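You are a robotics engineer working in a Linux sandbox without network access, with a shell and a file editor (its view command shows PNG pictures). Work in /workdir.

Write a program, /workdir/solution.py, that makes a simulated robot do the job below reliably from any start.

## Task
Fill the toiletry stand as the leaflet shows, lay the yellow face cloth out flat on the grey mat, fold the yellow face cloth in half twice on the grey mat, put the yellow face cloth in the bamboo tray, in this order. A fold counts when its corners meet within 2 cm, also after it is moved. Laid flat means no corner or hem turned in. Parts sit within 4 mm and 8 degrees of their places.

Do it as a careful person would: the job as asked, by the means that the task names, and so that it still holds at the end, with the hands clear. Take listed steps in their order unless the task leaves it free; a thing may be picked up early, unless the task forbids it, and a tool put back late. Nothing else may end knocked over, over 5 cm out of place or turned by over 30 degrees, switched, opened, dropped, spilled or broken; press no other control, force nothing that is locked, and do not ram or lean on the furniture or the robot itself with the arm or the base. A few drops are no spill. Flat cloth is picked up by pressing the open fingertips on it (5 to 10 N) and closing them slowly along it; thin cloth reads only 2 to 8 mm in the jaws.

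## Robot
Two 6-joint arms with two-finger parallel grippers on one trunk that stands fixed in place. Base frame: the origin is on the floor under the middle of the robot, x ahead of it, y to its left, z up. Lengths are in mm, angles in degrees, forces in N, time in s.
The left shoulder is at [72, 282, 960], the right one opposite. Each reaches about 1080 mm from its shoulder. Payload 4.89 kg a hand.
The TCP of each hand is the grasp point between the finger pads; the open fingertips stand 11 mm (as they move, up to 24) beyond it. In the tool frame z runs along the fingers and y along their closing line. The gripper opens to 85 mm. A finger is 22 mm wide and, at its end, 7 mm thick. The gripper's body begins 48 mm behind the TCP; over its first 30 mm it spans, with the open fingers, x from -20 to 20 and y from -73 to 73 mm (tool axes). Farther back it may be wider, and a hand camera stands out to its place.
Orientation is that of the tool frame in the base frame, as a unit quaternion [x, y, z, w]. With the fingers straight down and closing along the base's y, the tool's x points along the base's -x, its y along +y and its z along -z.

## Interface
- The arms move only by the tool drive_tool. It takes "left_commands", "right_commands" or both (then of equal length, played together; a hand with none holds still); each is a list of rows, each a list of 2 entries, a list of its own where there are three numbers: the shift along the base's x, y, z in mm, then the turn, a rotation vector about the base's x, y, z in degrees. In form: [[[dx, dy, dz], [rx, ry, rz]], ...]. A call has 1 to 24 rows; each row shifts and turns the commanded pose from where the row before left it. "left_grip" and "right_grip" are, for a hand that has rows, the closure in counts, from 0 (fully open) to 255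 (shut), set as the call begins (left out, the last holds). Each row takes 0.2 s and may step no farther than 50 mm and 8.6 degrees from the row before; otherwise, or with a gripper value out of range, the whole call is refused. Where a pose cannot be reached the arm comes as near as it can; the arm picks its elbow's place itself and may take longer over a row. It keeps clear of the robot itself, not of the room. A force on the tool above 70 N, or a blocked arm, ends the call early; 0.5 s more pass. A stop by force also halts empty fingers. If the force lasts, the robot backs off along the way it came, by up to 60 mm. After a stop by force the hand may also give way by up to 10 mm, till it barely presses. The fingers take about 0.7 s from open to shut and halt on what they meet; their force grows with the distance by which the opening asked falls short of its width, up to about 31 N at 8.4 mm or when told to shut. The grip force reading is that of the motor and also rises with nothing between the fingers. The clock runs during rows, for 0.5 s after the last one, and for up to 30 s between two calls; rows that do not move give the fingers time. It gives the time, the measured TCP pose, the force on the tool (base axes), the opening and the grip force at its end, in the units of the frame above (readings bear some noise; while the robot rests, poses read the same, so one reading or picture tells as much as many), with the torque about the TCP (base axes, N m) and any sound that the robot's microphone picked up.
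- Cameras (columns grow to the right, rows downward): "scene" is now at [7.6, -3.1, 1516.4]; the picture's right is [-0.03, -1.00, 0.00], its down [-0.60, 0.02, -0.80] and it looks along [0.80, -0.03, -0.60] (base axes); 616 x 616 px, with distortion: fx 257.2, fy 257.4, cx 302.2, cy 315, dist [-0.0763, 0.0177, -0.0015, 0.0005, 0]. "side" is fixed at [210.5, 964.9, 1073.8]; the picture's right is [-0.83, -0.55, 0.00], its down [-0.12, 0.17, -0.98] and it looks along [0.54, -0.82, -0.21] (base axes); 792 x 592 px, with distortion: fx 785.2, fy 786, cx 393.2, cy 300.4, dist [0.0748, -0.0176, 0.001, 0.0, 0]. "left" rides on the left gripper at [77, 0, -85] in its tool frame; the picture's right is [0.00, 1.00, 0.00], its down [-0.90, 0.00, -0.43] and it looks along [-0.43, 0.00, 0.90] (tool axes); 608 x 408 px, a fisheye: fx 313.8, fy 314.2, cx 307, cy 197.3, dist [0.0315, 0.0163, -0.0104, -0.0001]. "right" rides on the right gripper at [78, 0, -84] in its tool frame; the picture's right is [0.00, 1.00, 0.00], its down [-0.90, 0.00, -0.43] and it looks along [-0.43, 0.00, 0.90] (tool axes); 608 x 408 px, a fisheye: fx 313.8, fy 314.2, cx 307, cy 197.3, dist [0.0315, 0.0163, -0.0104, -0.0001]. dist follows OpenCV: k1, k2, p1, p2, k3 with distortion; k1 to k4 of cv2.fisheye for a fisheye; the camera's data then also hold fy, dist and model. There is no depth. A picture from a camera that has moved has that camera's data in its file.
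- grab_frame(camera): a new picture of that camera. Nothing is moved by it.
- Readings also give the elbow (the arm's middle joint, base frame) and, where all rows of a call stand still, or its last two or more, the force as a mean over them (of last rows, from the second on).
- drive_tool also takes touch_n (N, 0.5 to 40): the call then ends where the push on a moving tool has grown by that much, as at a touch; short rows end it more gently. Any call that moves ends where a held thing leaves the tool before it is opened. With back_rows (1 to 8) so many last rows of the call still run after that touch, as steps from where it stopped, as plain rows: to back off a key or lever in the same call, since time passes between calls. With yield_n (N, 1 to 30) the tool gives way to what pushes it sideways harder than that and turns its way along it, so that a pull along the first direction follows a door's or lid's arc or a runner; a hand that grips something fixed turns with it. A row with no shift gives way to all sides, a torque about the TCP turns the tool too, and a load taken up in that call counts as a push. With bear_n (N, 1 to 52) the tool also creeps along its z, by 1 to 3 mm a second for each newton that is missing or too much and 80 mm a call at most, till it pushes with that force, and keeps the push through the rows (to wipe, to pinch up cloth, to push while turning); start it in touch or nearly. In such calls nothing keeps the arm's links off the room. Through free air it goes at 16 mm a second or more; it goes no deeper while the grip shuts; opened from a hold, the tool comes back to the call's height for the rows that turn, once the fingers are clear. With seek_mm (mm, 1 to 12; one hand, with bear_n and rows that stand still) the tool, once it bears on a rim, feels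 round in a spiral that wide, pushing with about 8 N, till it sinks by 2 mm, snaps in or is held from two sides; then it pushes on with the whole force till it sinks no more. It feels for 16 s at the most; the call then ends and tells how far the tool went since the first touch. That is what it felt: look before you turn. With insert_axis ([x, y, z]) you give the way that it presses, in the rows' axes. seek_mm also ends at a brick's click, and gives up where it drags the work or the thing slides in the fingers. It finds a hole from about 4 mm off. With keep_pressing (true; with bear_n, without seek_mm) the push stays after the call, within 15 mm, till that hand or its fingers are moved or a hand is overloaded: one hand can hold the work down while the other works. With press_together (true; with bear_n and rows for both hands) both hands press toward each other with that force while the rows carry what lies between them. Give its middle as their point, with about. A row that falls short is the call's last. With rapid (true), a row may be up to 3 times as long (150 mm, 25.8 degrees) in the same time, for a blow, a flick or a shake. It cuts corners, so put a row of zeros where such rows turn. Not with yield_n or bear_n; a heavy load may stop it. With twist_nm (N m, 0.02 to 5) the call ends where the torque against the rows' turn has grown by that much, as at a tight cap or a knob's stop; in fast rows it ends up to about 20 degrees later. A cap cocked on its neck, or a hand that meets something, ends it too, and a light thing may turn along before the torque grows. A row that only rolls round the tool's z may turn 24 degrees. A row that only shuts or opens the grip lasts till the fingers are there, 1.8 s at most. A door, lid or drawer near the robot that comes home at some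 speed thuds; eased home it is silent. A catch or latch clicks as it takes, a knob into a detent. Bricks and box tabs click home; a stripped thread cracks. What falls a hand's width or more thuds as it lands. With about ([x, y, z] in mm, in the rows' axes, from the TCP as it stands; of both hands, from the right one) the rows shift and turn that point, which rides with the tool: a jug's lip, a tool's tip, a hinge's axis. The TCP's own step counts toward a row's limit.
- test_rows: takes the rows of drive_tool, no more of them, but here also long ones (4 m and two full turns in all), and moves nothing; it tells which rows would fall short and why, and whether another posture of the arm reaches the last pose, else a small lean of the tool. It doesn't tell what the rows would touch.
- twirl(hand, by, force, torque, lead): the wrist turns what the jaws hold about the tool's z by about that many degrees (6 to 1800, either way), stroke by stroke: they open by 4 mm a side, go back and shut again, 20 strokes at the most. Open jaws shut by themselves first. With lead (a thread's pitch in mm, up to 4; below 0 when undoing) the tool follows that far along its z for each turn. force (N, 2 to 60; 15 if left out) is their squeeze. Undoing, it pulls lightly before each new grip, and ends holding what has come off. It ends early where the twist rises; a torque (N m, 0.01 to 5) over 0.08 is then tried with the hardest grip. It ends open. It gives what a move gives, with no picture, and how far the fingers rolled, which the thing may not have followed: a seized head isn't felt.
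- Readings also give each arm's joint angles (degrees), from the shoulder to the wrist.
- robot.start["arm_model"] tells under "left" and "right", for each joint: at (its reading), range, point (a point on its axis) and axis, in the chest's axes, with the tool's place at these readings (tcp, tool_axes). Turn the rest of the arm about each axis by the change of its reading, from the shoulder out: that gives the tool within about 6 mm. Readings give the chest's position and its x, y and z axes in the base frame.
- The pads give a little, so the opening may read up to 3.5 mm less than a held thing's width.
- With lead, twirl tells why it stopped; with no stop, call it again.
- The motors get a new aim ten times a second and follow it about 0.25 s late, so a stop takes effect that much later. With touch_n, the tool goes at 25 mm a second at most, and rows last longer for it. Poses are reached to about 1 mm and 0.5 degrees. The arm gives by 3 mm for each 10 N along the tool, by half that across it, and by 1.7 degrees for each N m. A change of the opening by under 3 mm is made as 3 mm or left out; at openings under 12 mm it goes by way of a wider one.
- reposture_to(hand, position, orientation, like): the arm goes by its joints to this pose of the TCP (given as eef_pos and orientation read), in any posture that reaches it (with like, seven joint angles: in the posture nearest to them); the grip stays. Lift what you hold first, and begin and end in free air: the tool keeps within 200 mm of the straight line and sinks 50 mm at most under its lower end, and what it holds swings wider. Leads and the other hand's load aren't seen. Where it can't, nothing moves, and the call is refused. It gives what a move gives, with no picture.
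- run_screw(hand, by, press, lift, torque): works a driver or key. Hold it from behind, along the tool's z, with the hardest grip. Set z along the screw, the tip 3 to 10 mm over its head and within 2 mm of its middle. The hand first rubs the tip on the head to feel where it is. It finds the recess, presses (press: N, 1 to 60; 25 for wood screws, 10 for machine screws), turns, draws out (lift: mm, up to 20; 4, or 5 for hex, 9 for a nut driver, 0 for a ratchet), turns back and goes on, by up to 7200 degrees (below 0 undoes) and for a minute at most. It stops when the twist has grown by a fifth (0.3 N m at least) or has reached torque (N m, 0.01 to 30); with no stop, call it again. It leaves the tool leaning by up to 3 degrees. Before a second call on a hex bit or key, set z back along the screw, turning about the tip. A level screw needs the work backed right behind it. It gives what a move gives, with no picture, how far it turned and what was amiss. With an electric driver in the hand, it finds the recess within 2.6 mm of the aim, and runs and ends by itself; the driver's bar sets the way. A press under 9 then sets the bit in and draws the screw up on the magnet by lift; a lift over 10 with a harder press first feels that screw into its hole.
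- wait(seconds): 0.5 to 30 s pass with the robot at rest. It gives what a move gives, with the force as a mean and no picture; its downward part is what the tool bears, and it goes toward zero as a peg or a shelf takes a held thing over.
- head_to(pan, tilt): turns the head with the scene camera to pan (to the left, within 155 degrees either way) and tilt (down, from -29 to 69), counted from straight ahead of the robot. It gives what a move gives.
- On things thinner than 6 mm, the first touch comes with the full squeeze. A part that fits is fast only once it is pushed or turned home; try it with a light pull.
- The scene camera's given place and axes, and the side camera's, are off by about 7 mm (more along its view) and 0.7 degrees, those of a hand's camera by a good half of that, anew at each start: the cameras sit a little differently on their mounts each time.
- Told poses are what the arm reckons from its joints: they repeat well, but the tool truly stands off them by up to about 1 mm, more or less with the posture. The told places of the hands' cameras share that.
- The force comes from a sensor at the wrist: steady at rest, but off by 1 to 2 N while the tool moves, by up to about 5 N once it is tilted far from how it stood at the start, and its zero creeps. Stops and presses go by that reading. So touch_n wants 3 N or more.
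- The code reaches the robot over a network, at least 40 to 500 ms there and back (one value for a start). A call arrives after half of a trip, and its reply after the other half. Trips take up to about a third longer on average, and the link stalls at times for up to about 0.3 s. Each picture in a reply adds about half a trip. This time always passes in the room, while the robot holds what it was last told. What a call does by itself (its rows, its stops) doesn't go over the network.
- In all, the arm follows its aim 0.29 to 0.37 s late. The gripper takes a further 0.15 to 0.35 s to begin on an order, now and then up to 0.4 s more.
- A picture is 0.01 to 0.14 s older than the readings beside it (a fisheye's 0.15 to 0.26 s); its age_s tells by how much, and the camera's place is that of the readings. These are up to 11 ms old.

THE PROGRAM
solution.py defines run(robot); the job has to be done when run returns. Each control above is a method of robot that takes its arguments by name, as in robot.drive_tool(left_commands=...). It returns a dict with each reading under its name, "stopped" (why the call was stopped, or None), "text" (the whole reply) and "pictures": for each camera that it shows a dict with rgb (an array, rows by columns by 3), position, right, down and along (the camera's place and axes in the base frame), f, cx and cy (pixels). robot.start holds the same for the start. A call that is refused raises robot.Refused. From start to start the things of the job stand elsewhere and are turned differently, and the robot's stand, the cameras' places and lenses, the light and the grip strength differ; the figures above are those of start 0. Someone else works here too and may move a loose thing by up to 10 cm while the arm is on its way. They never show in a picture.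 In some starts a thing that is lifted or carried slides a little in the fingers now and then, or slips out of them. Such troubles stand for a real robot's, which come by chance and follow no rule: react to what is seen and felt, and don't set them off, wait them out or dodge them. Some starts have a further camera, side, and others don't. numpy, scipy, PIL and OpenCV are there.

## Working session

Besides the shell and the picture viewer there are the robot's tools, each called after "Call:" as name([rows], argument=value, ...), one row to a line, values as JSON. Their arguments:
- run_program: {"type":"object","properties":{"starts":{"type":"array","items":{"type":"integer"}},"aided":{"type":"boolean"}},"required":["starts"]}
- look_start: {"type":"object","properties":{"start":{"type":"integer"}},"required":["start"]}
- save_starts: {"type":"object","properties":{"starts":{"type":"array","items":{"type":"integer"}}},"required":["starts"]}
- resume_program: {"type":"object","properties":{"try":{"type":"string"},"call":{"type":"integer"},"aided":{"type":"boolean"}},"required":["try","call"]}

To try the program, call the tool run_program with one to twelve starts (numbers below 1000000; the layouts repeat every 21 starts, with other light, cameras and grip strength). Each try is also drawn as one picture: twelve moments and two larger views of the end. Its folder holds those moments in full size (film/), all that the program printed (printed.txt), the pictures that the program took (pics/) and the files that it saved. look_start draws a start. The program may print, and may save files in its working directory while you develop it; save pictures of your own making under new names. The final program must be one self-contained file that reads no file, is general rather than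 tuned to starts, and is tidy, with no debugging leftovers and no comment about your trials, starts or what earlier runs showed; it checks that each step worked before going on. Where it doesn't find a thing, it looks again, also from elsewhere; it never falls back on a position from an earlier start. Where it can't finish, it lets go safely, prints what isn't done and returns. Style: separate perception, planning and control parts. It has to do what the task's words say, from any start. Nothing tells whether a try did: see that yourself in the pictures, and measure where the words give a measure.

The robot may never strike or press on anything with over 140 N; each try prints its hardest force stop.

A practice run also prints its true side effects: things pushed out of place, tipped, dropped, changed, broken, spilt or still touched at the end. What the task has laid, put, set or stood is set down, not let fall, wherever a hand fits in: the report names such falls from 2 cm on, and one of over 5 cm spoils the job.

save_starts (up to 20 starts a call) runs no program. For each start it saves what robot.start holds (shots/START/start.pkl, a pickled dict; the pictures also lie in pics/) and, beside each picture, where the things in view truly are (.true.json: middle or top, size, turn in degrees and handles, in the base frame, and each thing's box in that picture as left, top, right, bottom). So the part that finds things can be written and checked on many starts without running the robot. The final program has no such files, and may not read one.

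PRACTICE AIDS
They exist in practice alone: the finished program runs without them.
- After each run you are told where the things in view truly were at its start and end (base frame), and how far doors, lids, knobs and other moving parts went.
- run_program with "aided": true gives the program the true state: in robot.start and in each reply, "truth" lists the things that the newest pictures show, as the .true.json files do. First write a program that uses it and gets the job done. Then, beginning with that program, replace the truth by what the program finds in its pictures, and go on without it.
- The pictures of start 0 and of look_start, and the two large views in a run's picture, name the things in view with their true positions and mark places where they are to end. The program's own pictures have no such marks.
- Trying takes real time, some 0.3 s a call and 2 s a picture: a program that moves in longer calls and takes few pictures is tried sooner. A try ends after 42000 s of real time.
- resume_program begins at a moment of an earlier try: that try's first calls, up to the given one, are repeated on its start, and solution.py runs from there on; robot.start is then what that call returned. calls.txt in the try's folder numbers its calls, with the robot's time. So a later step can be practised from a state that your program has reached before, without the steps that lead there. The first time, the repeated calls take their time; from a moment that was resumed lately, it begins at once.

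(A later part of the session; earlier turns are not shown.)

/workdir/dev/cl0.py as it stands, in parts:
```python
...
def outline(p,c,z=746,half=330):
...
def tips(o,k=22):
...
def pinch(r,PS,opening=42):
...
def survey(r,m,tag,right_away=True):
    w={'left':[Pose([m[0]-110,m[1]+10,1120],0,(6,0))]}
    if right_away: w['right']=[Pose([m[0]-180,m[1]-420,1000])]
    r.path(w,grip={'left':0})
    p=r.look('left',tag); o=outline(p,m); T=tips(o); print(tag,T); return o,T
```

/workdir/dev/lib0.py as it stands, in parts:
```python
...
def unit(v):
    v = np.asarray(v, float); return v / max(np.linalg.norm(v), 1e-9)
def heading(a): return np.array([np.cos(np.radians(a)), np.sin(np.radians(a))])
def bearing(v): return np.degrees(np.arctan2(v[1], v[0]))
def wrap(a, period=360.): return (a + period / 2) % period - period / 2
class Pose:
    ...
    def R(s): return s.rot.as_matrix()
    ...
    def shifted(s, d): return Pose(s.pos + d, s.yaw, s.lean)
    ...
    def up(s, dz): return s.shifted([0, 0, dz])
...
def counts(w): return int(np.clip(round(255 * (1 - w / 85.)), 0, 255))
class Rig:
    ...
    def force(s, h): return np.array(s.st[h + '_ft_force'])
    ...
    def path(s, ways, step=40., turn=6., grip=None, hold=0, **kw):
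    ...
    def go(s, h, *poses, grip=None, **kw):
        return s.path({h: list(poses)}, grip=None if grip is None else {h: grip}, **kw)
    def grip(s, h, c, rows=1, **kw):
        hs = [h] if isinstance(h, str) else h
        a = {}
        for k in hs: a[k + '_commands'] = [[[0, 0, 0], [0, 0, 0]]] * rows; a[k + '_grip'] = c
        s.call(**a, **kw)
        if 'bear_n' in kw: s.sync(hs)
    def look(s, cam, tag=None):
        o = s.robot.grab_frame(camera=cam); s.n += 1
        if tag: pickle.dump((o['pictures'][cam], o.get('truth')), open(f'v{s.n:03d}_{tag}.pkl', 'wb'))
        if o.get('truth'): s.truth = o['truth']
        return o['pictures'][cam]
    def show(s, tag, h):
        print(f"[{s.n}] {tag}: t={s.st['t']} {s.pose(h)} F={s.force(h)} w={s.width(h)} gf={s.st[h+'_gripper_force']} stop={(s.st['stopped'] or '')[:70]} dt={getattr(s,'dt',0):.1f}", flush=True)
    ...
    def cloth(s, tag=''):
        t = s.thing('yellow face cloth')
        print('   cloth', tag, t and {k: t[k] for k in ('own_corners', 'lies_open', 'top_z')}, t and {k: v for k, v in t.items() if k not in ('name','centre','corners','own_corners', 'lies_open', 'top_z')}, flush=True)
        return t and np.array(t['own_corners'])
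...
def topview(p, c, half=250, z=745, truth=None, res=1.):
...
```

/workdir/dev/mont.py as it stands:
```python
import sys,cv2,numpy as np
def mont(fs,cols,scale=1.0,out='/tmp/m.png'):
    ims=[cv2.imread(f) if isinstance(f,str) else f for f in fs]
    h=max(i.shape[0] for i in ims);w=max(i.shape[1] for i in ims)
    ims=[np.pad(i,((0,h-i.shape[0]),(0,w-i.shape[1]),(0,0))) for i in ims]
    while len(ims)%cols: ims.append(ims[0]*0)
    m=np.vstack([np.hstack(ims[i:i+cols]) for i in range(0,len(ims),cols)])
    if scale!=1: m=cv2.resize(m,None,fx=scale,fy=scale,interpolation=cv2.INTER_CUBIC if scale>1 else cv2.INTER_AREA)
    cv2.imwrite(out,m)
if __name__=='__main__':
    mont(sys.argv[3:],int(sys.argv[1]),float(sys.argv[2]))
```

```bash
cd /workdir; cut -c1-200 runs/010_start3/log.txt; ls runs/010_start3/pics | grep png | tr '\n' ' '; python3 - <<'E'
import glob,cv2,sys
sys.path.insert(0,'dev')
from mont import mont
fs=sorted(glob.glob('runs/010_start3/pics/*side.png'))[-6:]
mont([cv2.imread(f)[150:400,330:620] for f in fs],3,1.7)
E
```

```text
   cloth  {'own_corners': [[644.0, 145.0, 746.0], [892.0, 143.0, 754.0], [890.0, -143.0, 752.0], [643.0, -139.0, 746.0]], 'lies_open': 0.93, 'top_z': 772.0} {}
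[2] folded: t=138.6 Pose([666.6 129.3 775.4], 89.8, [30.   0.3]) F=[-0.1 -1.9  0.9] w=4.3 gf=19.9 stop= dt=25.6
[2] folded: t=138.6 Pose([ 665.2 -123.   775.5], 90.3, [30.3  0.1]) F=[0.  0.7 0.6] w=4.3 gf=30.4 stop= dt=25.6
   cloth  {'own_corners': [[643.0, 145.0, 746.0], [679.0, 144.0, 756.0], [678.0, -138.0, 755.0], [643.0, -139.0, 746.0]], 'lies_open': 0.51, 'top_z': 776.0} {}
   cloth  {'own_corners': [[639.0, 144.0, 746.0], [682.0, 138.0, 765.0], [683.0, -133.0, 764.0], [639.0, -140.0, 746.0]], 'lies_open': 0.52, 'top_z': 774.0} {}
   cloth  {'own_corners': [[638.0, 143.0, 746.0], [643.0, 144.0, 764.0], [635.0, -137.0, 757.0], [637.0, -139.0, 746.0]], 'lies_open': 0.53, 'top_z': 764.0} {}
fold1 [Tip([ 773.7 -145.7] a=86 b=3.0 in=135), Tip([774.5 140.2] a=86 b=3.5 in=-138), Tip([637.2 138.7] a=87 b=4.4 in=-47), Tip([ 633.9 -141.7] a=91 b=1.5 in=44)]
   cloth  {'own_corners': [[638.0, 143.0, 746.0], [643.0, 144.0, 764.0], [635.0, -137.0, 757.0], [637.0, -139.0, 746.0]], 'lies_open': 0.53, 'top_z': 764.0} {}
[706.1 142.7] [ 704.4 -145.2]
[11] bear: t=156.2 Pose([706.4 124.4 774.7], 0.1, [ 0.5 -0.3]) F=[-0.7 -0.7  0.3] w=48.5 gf=0.0 stop= dt=2.6
[12] bear2: t=159.0 Pose([707.  124.  772.8], 0.0, [ 0.2 -0.3]) F=[-2.2 -2.7  7.6] w=13.9 gf=1.1 stop= dt=12.0
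[13] shut: t=165.0 Pose([706.8 123.7 772.9], 0.0, [ 0.3 -0.3]) F=[-1.5 -3.1  6.3] w=5.9 gf=5.5 stop= dt=23.1
[14] raised: t=166.8 Pose([706.3 124.2 781.2], 0.0, [ 0.3 -0.3]) F=[-0.7 -0.5  0.1] w=5.9 gf=4.9 stop= dt=8.6
   cloth  {'own_corners': [[638.0, 144.0, 746.0], [651.0, 155.0, 754.0], [635.0, -129.0, 756.0], [637.0, -139.0, 746.0]], 'lies_open': 0.52, 'top_z': 773.0} {}
   cloth  {'own_corners': [[635.0, 137.0, 763.0], [645.0, 31.0, 852.0], [635.0, -129.0, 756.0], [637.0, -139.0, 746.0]], 'lies_open': 0.41, 'top_z': 859.0} {}
[19] folded: t=174.1 Pose([ 703.9 -120.2  778.8], 0.1, [ 1.9 29. ]) F=[-0.6  0.1 -0.3] w=5.9 gf=5.9 stop= dt=15.1
   cloth  {'own_corners': [[604.0, 14.0, 748.0], [654.0, -80.0, 783.0], [635.0, -129.0, 756.0], [637.0, -139.0, 746.0]], 'lies_open': 0.32, 'top_z': 786.0} {}
   cloth  {'own_corners': [[603.0, 12.0, 749.0], [646.0, -135.0, 784.0], [635.0, -131.0, 756.0], [637.0, -140.0, 746.0]], 'lies_open': 0.33, 'top_z': 794.0} {}
   cloth  {'own_corners': [[602.0, 11.0, 749.0], [643.0, -145.0, 755.0], [634.0, -132.0, 752.0], [637.0, -141.0, 746.0]], 'lies_open': 0.33, 'top_z': 791.0} {}
fold2 [Tip([ 774.7 -143.7] a=82 b=2.9 in=135), Tip([772.6  -7.9] a=112 b=0.9 in=-148), Tip([637.1  52.9] a=94 b=2.2 in=-78), Tip([601.    7.7] a=93 b=2.2 in=-1), Tip([ 641.4 -150.9] a=95 b=5.7 in=50)]
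   cloth  {'own_corners': [[602.0, 11.0, 749.0], [643.0, -145.0, 755.0], [634.0, -132.0, 752.0], [637.0, -141.0, 746.0]], 'lies_open': 0.33, 'top_z': 791.0} {}
069_left.png 072_side.png 077_left.png 078_side.png 086_left.png 087_side.png 090_side.png 092_side.png 097_left.png 098_side.png 
```

View /tmp/m.png

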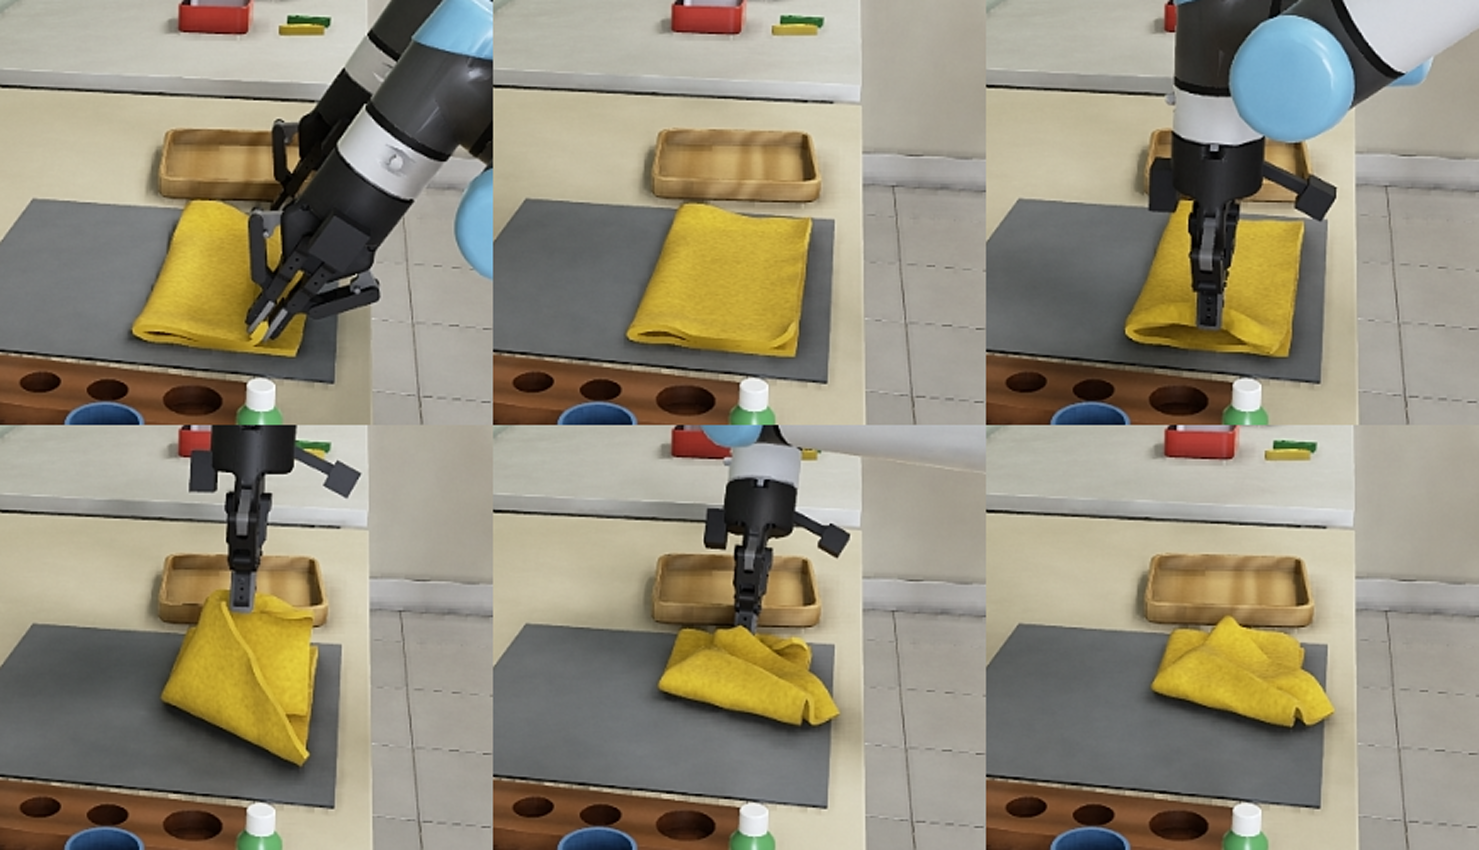

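```bash
cd /workdir; cut -c1-60 runs/010_start3/calls.txt | tail -26 | head -12 | tr '\n' ';'; cat >> dev/cl0.py <<'E'
def tip_pose(tip,yaw,lean=(0,0)):
    P=Pose(tip,yaw,lean); P.pos=P.pos-P.R[:,2]*23; return P
def pinch3(r,PS,opening=42,force=7,mid=16):
    hs=list(PS)
    r.path({h:[PS[h].up(60),PS[h]] for h in hs},grip={h:counts(opening) for h in hs})
    for k in range(3):
        r.grip(hs,counts(opening),rows=4,bear_n=force)
        for h in hs: r.show('bear',h)
        if all(r.force(h)[2]>force*.6 for h in hs): break
    r.grip(hs,counts(mid),rows=2,bear_n=force)
    for h in hs: r.show('bear2',h)
    r.grip(hs,255,rows=1)
    for h in hs: r.show('shut',h)
    r.path({h:[r.cmd[h].up(16)] for h in hs},step=8,hold=1)
    for h in hs: r.show('raised',h)
def sides(run,n=6,crop=(150,400,330,620)):
    import glob
    from mont import mont
    fs=sorted(glob.glob(f'/workdir/runs/{run}*/pics/*side.png'))[-n:]
    mont([cv2.imread(f)[crop[0]:crop[1],crop[2]:crop[3]] for f in fs],3,1.5)
E
cat > solution.py <<'E'
import sys; sys.path.insert(0,'/workdir/dev')
from cl0 import *
def run(robot):
    r = Rig(robot); m=np.array([785.,0])
    o=outline(r.look('left'),m); T=tips(o)
    def near(p): return min(T,key=lambda t:np.linalg.norm(t.apex-p)).apex
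    a=(near([640,140])+near([770,140]))/2; b=(near([640,-140])+near([770,-140]))/2; print(a,b)
    d=unit(b-a); P=tip_pose([*(a+d*19),754],wrap(bearing(d)+90),d*9)
    r.go('left',P.up(130))
    pinch3(r,{'left':P},opening=50); r.look('left','pinch'); r.look('side'); r.cloth()
    S=r.cmd['left']; G=b-d*36; seq=[]; s=S.pos[:2]+S.R[:2,2]*23
    for f,z,l in ((.05,25,6),(.2,65,0),(.5,100,-10),(.8,75,-25),(.95,40,-30),(1,14,-30)):
        seq.append(tip_pose([*(s+f*(G-s)),748+z],S.yaw,d*l))
    r.go('left',*seq[:3],step=20); r.look('side'); r.cloth()
    r.go('left',*seq[3:],step=20); r.show('folded','left'); r.look('side'); r.cloth()
    r.grip('left',counts(30),rows=1); r.cloth()
    r.go('left',r.cmd['left'].shifted([*d*15,25]),r.cmd['left'].shifted([*d*30,120]),step=20); r.cloth()
    o,T=survey(r,m,'fold2'); C=r.cloth(); r.look('side')
E
```

```text
47 133.4 s drive_tool;48 133.8 s grab_frame;49 138.6 s drive_tool;50 139.1 s grab_frame;51 141.1 s drive_tool;52 143.6 s drive_tool;53 149.2 s drive_tool;54 149.6 s grab_frame;55 150.2 s grab_frame;56 152.9 s drive_tool;57 154.8 s drive_tool;58 156.2 s drive_tool;
```

Call:
resume_program(try="010_start3", call=53, aided=true)

```text
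start 3: the program ran to its end; ended at 178 s after 18 calls; force stops 0; side effects: none; picture: runs/011_start3/film.png
truly, at the start (base frame, mm): toiletry stand middle [830.0, 259.0, 751.0], turned -92.0 degrees; footed soap dish middle [657.0, 424.0, 756.0], turned 131.0 degrees; shampoo bottle middle [660.0, 340.0, 782.0], turned -54.0 degrees; shower gel bottle middle [830.0, 439.0, 782.0], turned 71.0 degrees; lotion bottle middle [957.0, 442.0, 782.0], turned 173.0 degrees; tooth mug middle [756.0, 391.0, 777.0], turned -58.0 degrees; round guest soap middle [765.0, 519.0, 750.0], turned -3.0 degrees; yellow face cloth middle [962.0, -360.0, 758.0], its own corners [[1036.0, -285.0, 743.0], [993.0, -421.0, 745.0], [951.0, -462.0, 743.0], [859.0, -260.0, 748.0]], 36% lying open; grey mat top [785.0, 0.0, 743.0], turned -90.0 degrees; bamboo tray top [733.0, -317.0, 746.0], turned -84.0 degrees; bamboo tray middle [733.0, -317.0, 753.0], turned -84.0 degrees
truly, at the end (base frame, mm): toiletry stand middle [830.0, 259.0, 751.0], turned -92.0 degrees; footed soap dish middle [657.0, 424.0, 756.0], turned 131.0 degrees; shampoo bottle middle [660.0, 340.0, 782.0], turned -54.0 degrees; shower gel bottle middle [830.0, 439.0, 782.0], turned 71.0 degrees; lotion bottle middle [957.0, 442.0, 782.0], turned 173.0 degrees; tooth mug middle [756.0, 391.0, 777.0], turned -58.0 degrees; round guest soap middle [765.0, 519.0, 750.0], turned -3.0 degrees; yellow face cloth middle [704.0, -68.0, 756.0], its own corners [[637.0, -135.0, 761.0], [642.0, -153.0, 746.0], [634.0, -121.0, 751.0], [637.0, -123.0, 746.0]], 28% lying open; grey mat top [785.0, 0.0, 743.0], turned -90.0 degrees; bamboo tray top [733.0, -317.0, 746.0], turned -84.0 degrees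; bamboo tray middle [733.0, -317.0, 753.0], turned -84.0 degrees
```

```bash
cd /workdir; cut -c1-170 runs/011_start3/log.txt; cd dev; python3 - <<'E'
import glob,cv2,pickle
from cl0 import *
from mont import mont
fs=sorted(glob.glob('/workdir/runs/011_start3/pics/*side.png'))[-4:]
ims=[cv2.resize(cv2.imread(f)[150:400,330:620],None,fx=1.5,fy=1.5,interpolation=cv2.INTER_CUBIC) for f in fs]
p,T=pickle.load(open(glob.glob('/workdir/runs/011_start3/v*fold2.pkl')[0],'rb'))
ims.append(topview(p,(705,-70),125,750,T,res=.66))
p,T=pickle.load(open(glob.glob('/workdir/runs/011_start3/v*pinch.pkl')[0],'rb'))
ims.append(p['rgb'][:375,90:525,::-1])
mont(ims,3)
E
```

```text
[706.1 142.7] [ 704.1 -144.9]
[4] bear: t=156.0 Pose([706.5 126.7 768.4], -0.3, [ 0.1 -8.8]) F=[-1.5 -0.1  4.7] w=50.5 gf=0.1 stop= dt=4.4
[5] bear2: t=158.1 Pose([706.9 124.4 770.7], -0.5, [ 0.3 -9.3]) F=[ 0.  -4.7  8.6] w=17.5 gf=6.5 stop= dt=9.3
[6] shut: t=160.0 Pose([706.9 125.  771.5], -0.5, [-0.  -9.6]) F=[-1.4 -4.2  9. ] w=9.6 gf=29.0 stop= dt=11.8
[7] raised: t=161.7 Pose([706.6 126.2 782.9], -0.3, [-0.  -9.3]) F=[-0.5 -1.  -0.1] w=8.9 gf=26.0 stop= dt=10.1
   cloth  {'own_corners': [[651.0, 152.0, 753.0], [649.0, 150.0, 772.0], [635.0, -121.0, 756.0], [637.0, -123.0, 746.0]], 'lies_open': 0.47, 'top_z': 781.0} {}
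   cloth  {'own_corners': [[646.0, 33.0, 838.0], [650.0, 33.0, 860.0], [635.0, -121.0, 756.0], [637.0, -123.0, 746.0]], 'lies_open': 0.3, 'top_z': 870.0} {}
[12] folded: t=168.9 Pose([ 703.6 -118.9  781.1], -0.1, [ 1.5 29.3]) F=[-0.9  0.   4.7] w=8.2 gf=25.2 stop= dt=14.0
   cloth  {'own_corners': [[645.0, -86.0, 780.0], [651.0, -98.0, 795.0], [635.0, -121.0, 754.0], [637.0, -123.0, 746.0]], 'lies_open': 0.24, 'top_z': 796.0} {}
   cloth  {'own_corners': [[642.0, -100.0, 790.0], [645.0, -152.0, 771.0], [634.0, -121.0, 751.0], [637.0, -123.0, 746.0]], 'lies_open': 0.26, 'top_z': 796.0} {}
   cloth  {'own_corners': [[637.0, -135.0, 761.0], [642.0, -153.0, 746.0], [634.0, -121.0, 751.0], [637.0, -123.0, 746.0]], 'lies_open': 0.28, 'top_z': 779.0} {}
fold2 [Tip([ 781.1 -150.7] a=86 b=1.6 in=138), Tip([776.4  -7.1] a=89 b=4.0 in=-138), Tip([636.4   2. ] a=84 b=3.6 in=-47), Tip([ 639.7 -154.8] a=101 b=2.8 in=52)]
   cloth  {'own_corners': [[637.0, -135.0, 761.0], [642.0, -153.0, 746.0], [634.0, -121.0, 751.0], [637.0, -123.0, 746.0]], 'lies_open': 0.28, 'top_z': 779.0} {}
```

View /tmp/m.png

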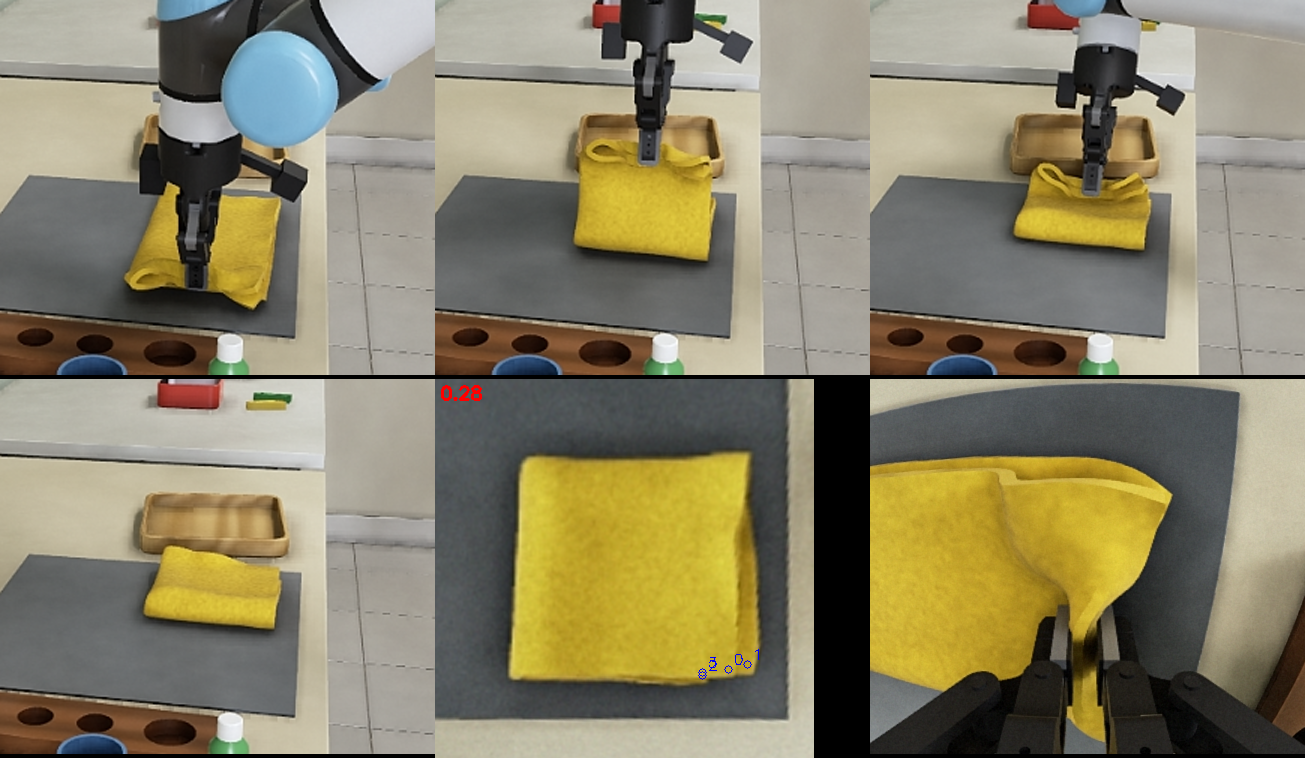

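```bash
cd /workdir; cat >> dev/cl0.py <<'E'
def variant():
    import fcntl
    with open('/workdir/dev/queue.txt','r+') as f:
        fcntl.flock(f,fcntl.LOCK_EX); L=f.read().splitlines(); f.seek(0); f.truncate(); f.write('\n'.join(L[1:]))
    v=eval('dict('+L[0]+')'); print('VARIANT',v); return v
def spread(C):
    C=np.array(C); D=np.linalg.norm(C[:,None,:2]-C[None,:,:2],axis=2); D3=np.linalg.norm(C[:,None]-C[None],axis=2)
    print('SPREAD',round(D.max(),1),'3d',round(D3.max(),1),(C-C[3]).tolist())
E
cat > solution.py <<'E'
import sys; sys.path.insert(0,'/workdir/dev')
from cl0 import *
def run(robot):
    r = Rig(robot); m=np.array([785.,0]); V=variant()
    o=outline(r.look('left'),m); T=tips(o)
    def near(p): return min(T,key=lambda t:np.linalg.norm(t.apex-p)).apex
    w=V['w']
    a=near([640,140])*w+near([770,140])*(1-w); b=near([640,-140])*w+near([770,-140])*(1-w); print(a,b)
    op=V['op']
    d=unit(b-a); P=tip_pose([*(a+d*(op/2-6)),754],wrap(bearing(d)+90),d*V['ln'])
    r.go('left',P.up(130))
    pinch3(r,{'left':P},opening=op); r.look('side'); r.cloth()
    S=r.cmd['left']; G=b-d*V['g']; seq=[]; s=S.pos[:2]+S.R[:2,2]*23; L=V['L']
    for f,z,l in ((.05,25,6),(.2,65,0),(.5,100,-L/3),(.8,75,-L*.8),(.95,40,-L),(1,V['z'],-L)):
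        seq.append(tip_pose([*(s+f*(G-s)),748+z],S.yaw,d*l))
    r.go('left',*seq,step=20); r.show('folded','left'); r.look('side'); r.cloth()
    r.grip('left',counts(30),rows=1); r.cloth()
    r.go('left',r.cmd['left'].shifted([*d*15,25]),r.cmd['left'].shifted([*d*30,120]),step=20); r.cloth()
    o,T=survey(r,m,'fold2'); C=r.cloth(); r.look('side'); spread(C)
E
cat > dev/queue.txt <<'E'
w=.5,op=50,ln=9,g=58,L=30,z=16
w=.75,op=50,ln=9,g=58,L=30,z=16
w=.62,op=40,ln=11,g=46,L=50,z=18
E
```

```text
(no output)
```

Call:
resume_program(try="010_start3", call=53, aided=true)

```text
start 3: the program ran to its end; ended at 177 s after 15 calls; force stops 0; side effects: none; picture: runs/012_start3/film.png
truly, at the start (base frame, mm): toiletry stand middle [830.0, 259.0, 751.0], turned -92.0 degrees; footed soap dish middle [657.0, 424.0, 756.0], turned 131.0 degrees; shampoo bottle middle [660.0, 340.0, 782.0], turned -54.0 degrees; shower gel bottle middle [830.0, 439.0, 782.0], turned 71.0 degrees; lotion bottle middle [957.0, 442.0, 782.0], turned 173.0 degrees; tooth mug middle [756.0, 391.0, 777.0], turned -58.0 degrees; round guest soap middle [765.0, 519.0, 750.0], turned -3.0 degrees; yellow face cloth middle [962.0, -360.0, 758.0], its own corners [[1036.0, -285.0, 743.0], [993.0, -421.0, 745.0], [951.0, -462.0, 743.0], [859.0, -260.0, 748.0]], 36% lying open; grey mat top [785.0, 0.0, 743.0], turned -90.0 degrees; bamboo tray top [733.0, -317.0, 746.0], turned -84.0 degrees; bamboo tray middle [733.0, -317.0, 753.0], turned -84.0 degrees
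truly, at the end (base frame, mm): toiletry stand middle [830.0, 259.0, 751.0], turned -92.0 degrees; footed soap dish middle [657.0, 424.0, 756.0], turned 131.0 degrees; shampoo bottle middle [660.0, 340.0, 782.0], turned -54.0 degrees; shower gel bottle middle [830.0, 439.0, 782.0], turned 71.0 degrees; lotion bottle middle [957.0, 442.0, 782.0], turned 173.0 degrees; tooth mug middle [756.0, 391.0, 777.0], turned -58.0 degrees; round guest soap middle [765.0, 519.0, 750.0], turned -3.0 degrees; yellow face cloth middle [704.0, -57.0, 755.0], its own corners [[635.0, -111.0, 764.0], [641.0, -131.0, 752.0], [633.0, -121.0, 751.0], [637.0, -124.0, 746.0]], 27% lying open; grey mat top [785.0, 0.0, 743.0], turned -90.0 degrees; bamboo tray top [733.0, -317.0, 746.0], turned -84.0 degrees; bamboo tray middle [733.0, -317.0, 753.0], turned -84.0 degrees
```

Call:
resume_program(try="010_start3", call=53, aided=true)

```text
start 3: the program ran to its end; ended at 179 s after 16 calls; force stops 0; side effects: none; picture: runs/013_start3/film.png
truly, at the start (base frame, mm): toiletry stand middle [830.0, 259.0, 751.0], turned -92.0 degrees; footed soap dish middle [657.0, 424.0, 756.0], turned 131.0 degrees; shampoo bottle middle [660.0, 340.0, 782.0], turned -54.0 degrees; shower gel bottle middle [830.0, 439.0, 782.0], turned 71.0 degrees; lotion bottle middle [957.0, 442.0, 782.0], turned 173.0 degrees; tooth mug middle [756.0, 391.0, 777.0], turned -58.0 degrees; round guest soap middle [765.0, 519.0, 750.0], turned -3.0 degrees; yellow face cloth middle [962.0, -360.0, 758.0], its own corners [[1036.0, -285.0, 743.0], [993.0, -421.0, 745.0], [951.0, -462.0, 743.0], [859.0, -260.0, 748.0]], 36% lying open; grey mat top [785.0, 0.0, 743.0], turned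 -90.0 degrees; bamboo tray top [733.0, -317.0, 746.0], turned -84.0 degrees; bamboo tray middle [733.0, -317.0, 753.0], turned -84.0 degrees
truly, at the end (base frame, mm): toiletry stand middle [830.0, 259.0, 751.0], turned -92.0 degrees; footed soap dish middle [657.0, 424.0, 756.0], turned 131.0 degrees; shampoo bottle middle [660.0, 340.0, 782.0], turned -54.0 degrees; shower gel bottle middle [830.0, 439.0, 782.0], turned 71.0 degrees; lotion bottle middle [957.0, 442.0, 782.0], turned 173.0 degrees; tooth mug middle [756.0, 391.0, 777.0], turned -58.0 degrees; round guest soap middle [765.0, 519.0, 750.0], turned -3.0 degrees; yellow face cloth middle [701.0, -58.0, 755.0], its own corners [[634.0, -113.0, 773.0], [639.0, -131.0, 757.0], [629.0, -123.0, 751.0], [632.0, -125.0, 746.0]], 27% lying open; grey mat top [785.0, 0.0, 743.0], turned -90.0 degrees; bamboo tray top [733.0, -317.0, 746.0], turned -84.0 degrees; bamboo tray middle [733.0, -317.0, 753.0], turned -84.0 degrees
```

Call:
resume_program(try="010_start3", call=53, aided=true)

```text
start 3: the program ran to its end; ended at 178 s after 15 calls; force stops 0; side effects: none; picture: runs/014_start3/film.png
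truly, at the start (base frame, mm): toiletry stand middle [830.0, 259.0, 751.0], turned -92.0 degrees; footed soap dish middle [657.0, 424.0, 756.0], turned 131.0 degrees; shampoo bottle middle [660.0, 340.0, 782.0], turned -54.0 degrees; shower gel bottle middle [830.0, 439.0, 782.0], turned 71.0 degrees; lotion bottle middle [957.0, 442.0, 782.0], turned 173.0 degrees; tooth mug middle [756.0, 391.0, 777.0], turned -58.0 degrees; round guest soap middle [765.0, 519.0, 750.0], turned -3.0 degrees; yellow face cloth middle [962.0, -360.0, 758.0], its own corners [[1036.0, -285.0, 743.0], [993.0, -421.0, 745.0], [951.0, -462.0, 743.0], [859.0, -260.0, 748.0]], 36% lying open; grey mat top [785.0, 0.0, 743.0], turned -90.0 degrees; bamboo tray top [733.0, -317.0, 746.0], turned -84.0 degrees; bamboo tray middle [733.0, -317.0, 753.0], turned -84.0 degrees
truly, at the end (base frame, mm): toiletry stand middle [830.0, 259.0, 751.0], turned -92.0 degrees; footed soap dish middle [657.0, 424.0, 756.0], turned 131.0 degrees; shampoo bottle middle [660.0, 340.0, 782.0], turned -54.0 degrees; shower gel bottle middle [830.0, 439.0, 782.0], turned 71.0 degrees; lotion bottle middle [957.0, 442.0, 782.0], turned 173.0 degrees; tooth mug middle [756.0, 391.0, 777.0], turned -58.0 degrees; round guest soap middle [765.0, 519.0, 750.0], turned -3.0 degrees; yellow face cloth middle [704.0, -63.0, 756.0], its own corners [[637.0, -123.0, 764.0], [644.0, -142.0, 754.0], [633.0, -125.0, 751.0], [636.0, -126.0, 746.0]], 27% lying open; grey mat top [785.0, 0.0, 743.0], turned -90.0 degrees; bamboo tray top [733.0, -317.0, 746.0], turned -84.0 degrees; bamboo tray middle [733.0, -317.0, 753.0], turned -84.0 degrees
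```

```bash
cd /workdir; for n in 012 013 014; do grep -E "VARIANT|shut|cloth|SPREAD" runs/${n}_start3/log.txt | cut -c1-150 | uniq; done; cd dev; cat > f2.py <<'E'
import glob,cv2,pickle,sys
from cl0 import *
from mont import mont
ims=[]
for n in sys.argv[2:]:
    fs=sorted(glob.glob(f'/workdir/runs/{n}_*/pics/*side.png'))[-3:]
    ims+=[cv2.resize(cv2.imread(f)[170:390,350:620],None,fx=1.3,fy=1.3,interpolation=cv2.INTER_CUBIC) for f in fs]
    p,T=pickle.load(open(sorted(glob.glob(f'/workdir/runs/{n}_*/v*{sys.argv[1]}.pkl'))[-1],'rb'))
    c=[t for t in T if 'cloth' in t['name']][0]['centre']
    ims.append(topview(p,c,110,750,T,res=.77))
mont(ims,4)
E
python3 f2.py fold2 012 013 014
```

```text
VARIANT {'w': 0.5, 'op': 50, 'ln': 9, 'g': 58, 'L': 30, 'z': 16}
[6] shut: t=161.3 Pose([706.8 125.1 771.5], -0.5, [ 0.1 -9.8]) F=[ 0.3 -4.   8.2] w=9.6 gf=28.4 stop= dt=9.5
   cloth  {'own_corners': [[651.0, 153.0, 753.0], [649.0, 150.0, 772.0], [635.0, -121.0, 756.0], [638.0, -123.0, 746.0]], 'lies_open': 0.47, 'top_z': 
   cloth  {'own_corners': [[645.0, -63.0, 781.0], [650.0, -76.0, 795.0], [634.0, -121.0, 754.0], [637.0, -123.0, 746.0]], 'lies_open': 0.27, 'top_z': 
   cloth  {'own_corners': [[640.0, -77.0, 789.0], [644.0, -130.0, 769.0], [634.0, -121.0, 752.0], [637.0, -123.0, 746.0]], 'lies_open': 0.27, 'top_z':
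   cloth  {'own_corners': [[635.0, -111.0, 764.0], [641.0, -131.0, 752.0], [633.0, -121.0, 751.0], [637.0, -124.0, 746.0]], 'lies_open': 0.27, 'top_z'
SPREAD 20.9 3d 24.1 [[-2.0, 13.0, 18.0], [4.0, -7.0, 6.0], [-4.0, 3.0, 5.0], [0.0, 0.0, 0.0]]
VARIANT {'w': 0.75, 'op': 50, 'ln': 9, 'g': 58, 'L': 30, 'z': 16}
[7] shut: t=163.2 Pose([671.3 124.9 771.1], -0.2, [ 0.1 -9.3]) F=[ 1.  -2.9  8.5] w=9.2 gf=31.5 stop= dt=20.3
   cloth  {'own_corners': [[640.0, 133.0, 755.0], [648.0, 139.0, 763.0], [630.0, -123.0, 756.0], [632.0, -125.0, 746.0]], 'lies_open': 0.49, 'top_z': 
   cloth  {'own_corners': [[639.0, -70.0, 765.0], [648.0, -73.0, 775.0], [630.0, -121.0, 758.0], [632.0, -125.0, 746.0]], 'lies_open': 0.27, 'top_z': 
   cloth  {'own_corners': [[636.0, -70.0, 774.0], [642.0, -120.0, 785.0], [630.0, -123.0, 753.0], [632.0, -125.0, 746.0]], 'lies_open': 0.27, 'top_z':
   cloth  {'own_corners': [[634.0, -113.0, 773.0], [639.0, -131.0, 757.0], [629.0, -123.0, 751.0], [632.0, -125.0, 746.0]], 'lies_open': 0.27, 'top_z'
SPREAD 18.7 3d 29.6 [[2.0, 12.0, 27.0], [7.0, -6.0, 11.0], [-3.0, 2.0, 5.0], [0.0, 0.0, 0.0]]
VARIANT {'w': 0.62, 'op': 40, 'ln': 11, 'g': 46, 'L': 50, 'z': 18}
[6] shut: t=160.4 Pose([690.3 130.4 772.1], -0.6, [  0.1 -11.7]) F=[ 0.8 -3.   9.5] w=8.2 gf=30.6 stop= dt=8.9
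   cloth  {'own_corners': [[641.0, 146.0, 755.0], [649.0, 152.0, 768.0], [633.0, -122.0, 756.0], [636.0, -124.0, 746.0]], 'lies_open': 0.49, 'top_z': 
   cloth  {'own_corners': [[647.0, -77.0, 776.0], [655.0, -88.0, 785.0], [633.0, -122.0, 754.0], [636.0, -124.0, 746.0]], 'lies_open': 0.25, 'top_z': 
   cloth  {'own_corners': [[641.0, -87.0, 783.0], [647.0, -108.0, 791.0], [633.0, -124.0, 753.0], [636.0, -125.0, 746.0]], 'lies_open': 0.25, 'top_z':
   cloth  {'own_corners': [[637.0, -123.0, 764.0], [644.0, -142.0, 754.0], [633.0, -125.0, 751.0], [636.0, -126.0, 746.0]], 'lies_open': 0.27, 'top_z'
SPREAD 20.2 3d 22.6 [[1.0, 3.0, 18.0], [8.0, -16.0, 8.0], [-3.0, 1.0, 5.0], [0.0, 0.0, 0.0]]
```

View /tmp/m.png

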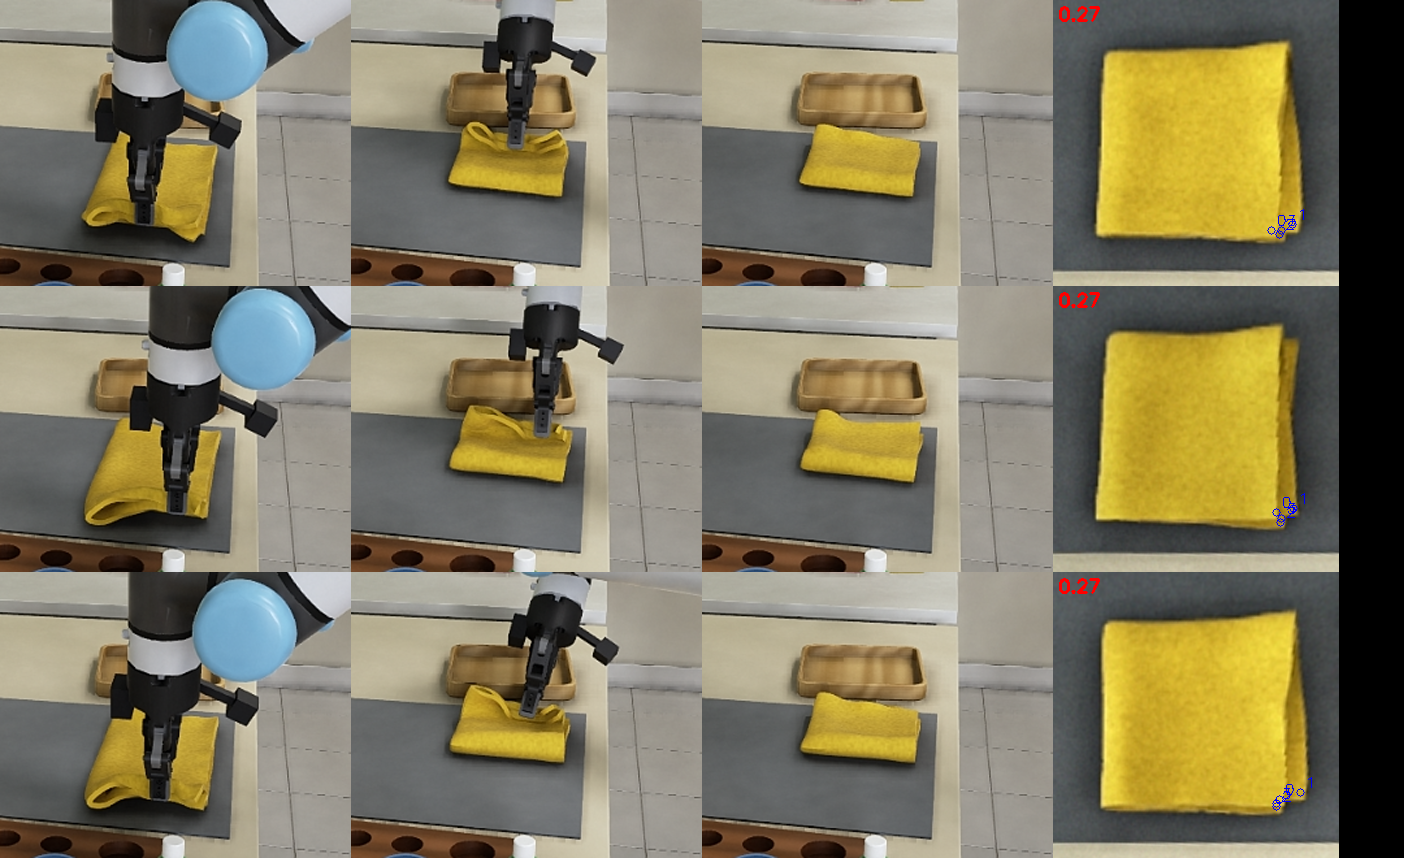

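```bash
cd /workdir; tail -4 runs/012_start3/calls.txt; cat > solution.py <<'E'
import sys; sys.path.insert(0,'/workdir/dev')
from cl0 import *
def run(robot):
    r = Rig(robot); m=np.array([785.,0]); V=variant(); h='right'
    o=outline(r.look('left'),m,z=755); 
    (c,s,a)=cv2.minAreaRect(o.astype(np.float32)); c=np.array(c); print(c,s,a); half=np.mean(s)/2
    tray=np.array([733,-317.]); ty=6
    r.go('left',Pose([600,300,1100]))
    d=heading(V['d']); op=V['op']; ext=half*(1.41 if V['d']%90 else 1)
    a=c-d*ext+V.get('side',0)*heading(V['d']+90)
    P=tip_pose([*(a+d*(op/2-V['out'])),760],V['yaw'],d*V['ln'])
    r.go(h,P.up(130))
    pinch3(r,{h:P},opening=op,mid=26); r.look('side'); spread(r.cloth())
    S=r.cmd[h]; s=S.pos[:2]+S.R[:2,2]*23; L=ext*2-V['g']+10
    r.go(h,tip_pose([*(s+d*L*.15),748+L*.5],S.yaw),tip_pose([*(s+d*L*.55),748+L*.95],S.yaw),tip_pose([*(s+d*L*.7),748+L+50],S.yaw),step=20,hold=1)
    r.show('hang',h); r.look('side'); spread(r.cloth())
    d=heading(V['d']+ty); yaw=S.yaw+ty; t=tray+d*ext; G=tray-d*(ext-V['g'])
    r.go(h,tip_pose([*(t-d*25),751+L+45],yaw),step=25,hold=1); r.cloth()
    seq=[tip_pose([*(t-d*25+f*(G-t+d*25)),751+z],yaw,d*l) for f,z,l in ((0,L*.92,0),(.25,L*.75,5),(.6,L*.45,15),(.9,L*.17,25),(1,V['z'],25))]
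    r.go(h,*seq,step=15); r.show('laid',h); r.cloth()
    r.grip(h,counts(40),rows=1); r.cloth()
    r.go(h,r.cmd[h].shifted([*-d*10,25]),r.cmd[h].shifted([*-d*20,120]),step=20); r.cloth()
    r.go(h,Pose([tray[0]-50,tray[1],950]),grip=0); r.look(h,'tray'); spread(r.cloth()); r.look('side')
E
cat > dev/queue.txt <<'E'
d=90,yaw=0,op=62,out=6,ln=14,g=42,z=10
d=45,yaw=-45,op=62,out=2,ln=14,g=45,z=10
d=0,yaw=90,op=62,out=6,ln=14,g=42,z=10,side=-25
d=-90,yaw=0,op=70,out=6,ln=14,g=42,z=10
E
```

```text
65 173.1 s drive_tool
66 175.5 s drive_tool
67 175.9 s grab_frame
68 176.5 s grab_frame
```

Call:
resume_program(try="012_start3", call=66, aided=true)

```text
start 3: the program ran to its end; ended at 217 s after 19 calls; force stops 0; side effects: none; picture: runs/015_start3/film.png
truly, at the start (base frame, mm): toiletry stand middle [830.0, 259.0, 751.0], turned -92.0 degrees; footed soap dish middle [657.0, 424.0, 756.0], turned 131.0 degrees; shampoo bottle middle [660.0, 340.0, 782.0], turned -54.0 degrees; shower gel bottle middle [830.0, 439.0, 782.0], turned 71.0 degrees; lotion bottle middle [957.0, 442.0, 782.0], turned 173.0 degrees; tooth mug middle [756.0, 391.0, 777.0], turned -58.0 degrees; round guest soap middle [765.0, 519.0, 750.0], turned -3.0 degrees; yellow face cloth middle [962.0, -360.0, 758.0], its own corners [[1036.0, -285.0, 743.0], [993.0, -421.0, 745.0], [951.0, -462.0, 743.0], [859.0, -260.0, 748.0]], 36% lying open; grey mat top [785.0, 0.0, 743.0], turned -90.0 degrees; bamboo tray top [733.0, -317.0, 746.0], turned -84.0 degrees; bamboo tray middle [733.0, -317.0, 753.0], turned -84.0 degrees
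truly, at the end (base frame, mm): toiletry stand middle [830.0, 259.0, 751.0], turned -92.0 degrees; footed soap dish middle [657.0, 424.0, 756.0], turned 131.0 degrees; shampoo bottle middle [660.0, 340.0, 782.0], turned -54.0 degrees; shower gel bottle middle [830.0, 439.0, 782.0], turned 71.0 degrees; lotion bottle middle [957.0, 442.0, 782.0], turned 173.0 degrees; tooth mug middle [756.0, 391.0, 777.0], turned -58.0 degrees; round guest soap middle [765.0, 519.0, 750.0], turned -3.0 degrees; yellow face cloth middle [734.0, -315.0, 762.0], its own corners [[670.0, -369.0, 763.0], [683.0, -388.0, 752.0], [672.0, -368.0, 753.0], [693.0, -390.0, 749.0]], 24% lying open; grey mat top [785.0, 0.0, 743.0], turned -90.0 degrees; bamboo tray top [733.0, -317.0, 746.0], turned -84.0 degrees; bamboo tray middle [733.0, -317.0, 753.0], turned -84.0 degrees
```

Call:
resume_program(try="012_start3", call=66, aided=true)

```text
start 3: the program ran to its end; ended at 218 s after 19 calls; force stops 0; side effects: none; picture: runs/016_start3/film.png
truly, at the start (base frame, mm): toiletry stand middle [830.0, 259.0, 751.0], turned -92.0 degrees; footed soap dish middle [657.0, 424.0, 756.0], turned 131.0 degrees; shampoo bottle middle [660.0, 340.0, 782.0], turned -54.0 degrees; shower gel bottle middle [830.0, 439.0, 782.0], turned 71.0 degrees; lotion bottle middle [957.0, 442.0, 782.0], turned 173.0 degrees; tooth mug middle [756.0, 391.0, 777.0], turned -58.0 degrees; round guest soap middle [765.0, 519.0, 750.0], turned -3.0 degrees; yellow face cloth middle [962.0, -360.0, 758.0], its own corners [[1036.0, -285.0, 743.0], [993.0, -421.0, 745.0], [951.0, -462.0, 743.0], [859.0, -260.0, 748.0]], 36% lying open; grey mat top [785.0, 0.0, 743.0], turned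 -90.0 degrees; bamboo tray top [733.0, -317.0, 746.0], turned -84.0 degrees; bamboo tray middle [733.0, -317.0, 753.0], turned -84.0 degrees
truly, at the end (base frame, mm): toiletry stand middle [830.0, 259.0, 751.0], turned -92.0 degrees; footed soap dish middle [657.0, 424.0, 756.0], turned 131.0 degrees; shampoo bottle middle [660.0, 340.0, 782.0], turned -54.0 degrees; shower gel bottle middle [830.0, 439.0, 782.0], turned 71.0 degrees; lotion bottle middle [957.0, 442.0, 782.0], turned 173.0 degrees; tooth mug middle [756.0, 391.0, 777.0], turned -58.0 degrees; round guest soap middle [765.0, 519.0, 750.0], turned -3.0 degrees; yellow face cloth middle [735.0, -312.0, 758.0], its own corners [[672.0, -378.0, 768.0], [685.0, -391.0, 756.0], [677.0, -380.0, 756.0], [682.0, -378.0, 750.0]], 28% lying open; grey mat top [785.0, 0.0, 743.0], turned -90.0 degrees; bamboo tray top [733.0, -317.0, 746.0], turned -84.0 degrees; bamboo tray middle [733.0, -317.0, 753.0], turned -84.0 degrees
```

Call:
resume_program(try="012_start3", call=66, aided=true)

```text
start 3: the program ran to its end; ended at 221 s after 19 calls; force stops 0; side effects: none; picture: runs/017_start3/film.png
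truly, at the start (base frame, mm): toiletry stand middle [830.0, 259.0, 751.0], turned -92.0 degrees; footed soap dish middle [657.0, 424.0, 756.0], turned 131.0 degrees; shampoo bottle middle [660.0, 340.0, 782.0], turned -54.0 degrees; shower gel bottle middle [830.0, 439.0, 782.0], turned 71.0 degrees; lotion bottle middle [957.0, 442.0, 782.0], turned 173.0 degrees; tooth mug middle [756.0, 391.0, 777.0], turned -58.0 degrees; round guest soap middle [765.0, 519.0, 750.0], turned -3.0 degrees; yellow face cloth middle [962.0, -360.0, 758.0], its own corners [[1036.0, -285.0, 743.0], [993.0, -421.0, 745.0], [951.0, -462.0, 743.0], [859.0, -260.0, 748.0]], 36% lying open; grey mat top [785.0, 0.0, 743.0], turned -90.0 degrees; bamboo tray top [733.0, -317.0, 746.0], turned -84.0 degrees; bamboo tray middle [733.0, -317.0, 753.0], turned -84.0 degrees
truly, at the end (base frame, mm): toiletry stand middle [830.0, 259.0, 751.0], turned -92.0 degrees; footed soap dish middle [657.0, 424.0, 756.0], turned 131.0 degrees; shampoo bottle middle [660.0, 340.0, 782.0], turned -54.0 degrees; shower gel bottle middle [830.0, 439.0, 782.0], turned 71.0 degrees; lotion bottle middle [957.0, 442.0, 782.0], turned 173.0 degrees; tooth mug middle [756.0, 391.0, 777.0], turned -58.0 degrees; round guest soap middle [765.0, 519.0, 750.0], turned -3.0 degrees; yellow face cloth middle [734.0, -297.0, 763.0], its own corners [[665.0, -356.0, 764.0], [681.0, -375.0, 754.0], [679.0, -361.0, 752.0], [690.0, -363.0, 749.0]], 25% lying open; grey mat top [785.0, 0.0, 743.0], turned -90.0 degrees; bamboo tray top [733.0, -317.0, 746.0], turned -84.0 degrees; bamboo tray middle [733.0, -317.0, 753.0], turned -84.0 degrees
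```

Call:
resume_program(try="012_start3", call=66, aided=true)

```text
start 3: the program ran to its end; ended at 220 s after 19 calls; force stops 0; side effects: none; picture: runs/018_start3/film.png
truly, at the start (base frame, mm): toiletry stand middle [830.0, 259.0, 751.0], turned -92.0 degrees; footed soap dish middle [657.0, 424.0, 756.0], turned 131.0 degrees; shampoo bottle middle [660.0, 340.0, 782.0], turned -54.0 degrees; shower gel bottle middle [830.0, 439.0, 782.0], turned 71.0 degrees; lotion bottle middle [957.0, 442.0, 782.0], turned 173.0 degrees; tooth mug middle [756.0, 391.0, 777.0], turned -58.0 degrees; round guest soap middle [765.0, 519.0, 750.0], turned -3.0 degrees; yellow face cloth middle [962.0, -360.0, 758.0], its own corners [[1036.0, -285.0, 743.0], [993.0, -421.0, 745.0], [951.0, -462.0, 743.0], [859.0, -260.0, 748.0]], 36% lying open; grey mat top [785.0, 0.0, 743.0], turned -90.0 degrees; bamboo tray top [733.0, -317.0, 746.0], turned -84.0 degrees; bamboo tray middle [733.0, -317.0, 753.0], turned -84.0 degrees
truly, at the end (base frame, mm): toiletry stand middle [830.0, 259.0, 751.0], turned -92.0 degrees; footed soap dish middle [657.0, 424.0, 756.0], turned 131.0 degrees; shampoo bottle middle [660.0, 340.0, 782.0], turned -54.0 degrees; shower gel bottle middle [830.0, 439.0, 782.0], turned 71.0 degrees; lotion bottle middle [957.0, 442.0, 782.0], turned 173.0 degrees; tooth mug middle [756.0, 391.0, 777.0], turned -58.0 degrees; round guest soap middle [765.0, 519.0, 750.0], turned -3.0 degrees; yellow face cloth middle [730.0, -305.0, 762.0], its own corners [[661.0, -356.0, 765.0], [675.0, -383.0, 750.0], [663.0, -361.0, 754.0], [669.0, -354.0, 749.0]], 25% lying open; grey mat top [785.0, 0.0, 743.0], turned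 -90.0 degrees; bamboo tray top [733.0, -317.0, 746.0], turned -84.0 degrees; bamboo tray middle [733.0, -317.0, 753.0], turned -84.0 degrees
```

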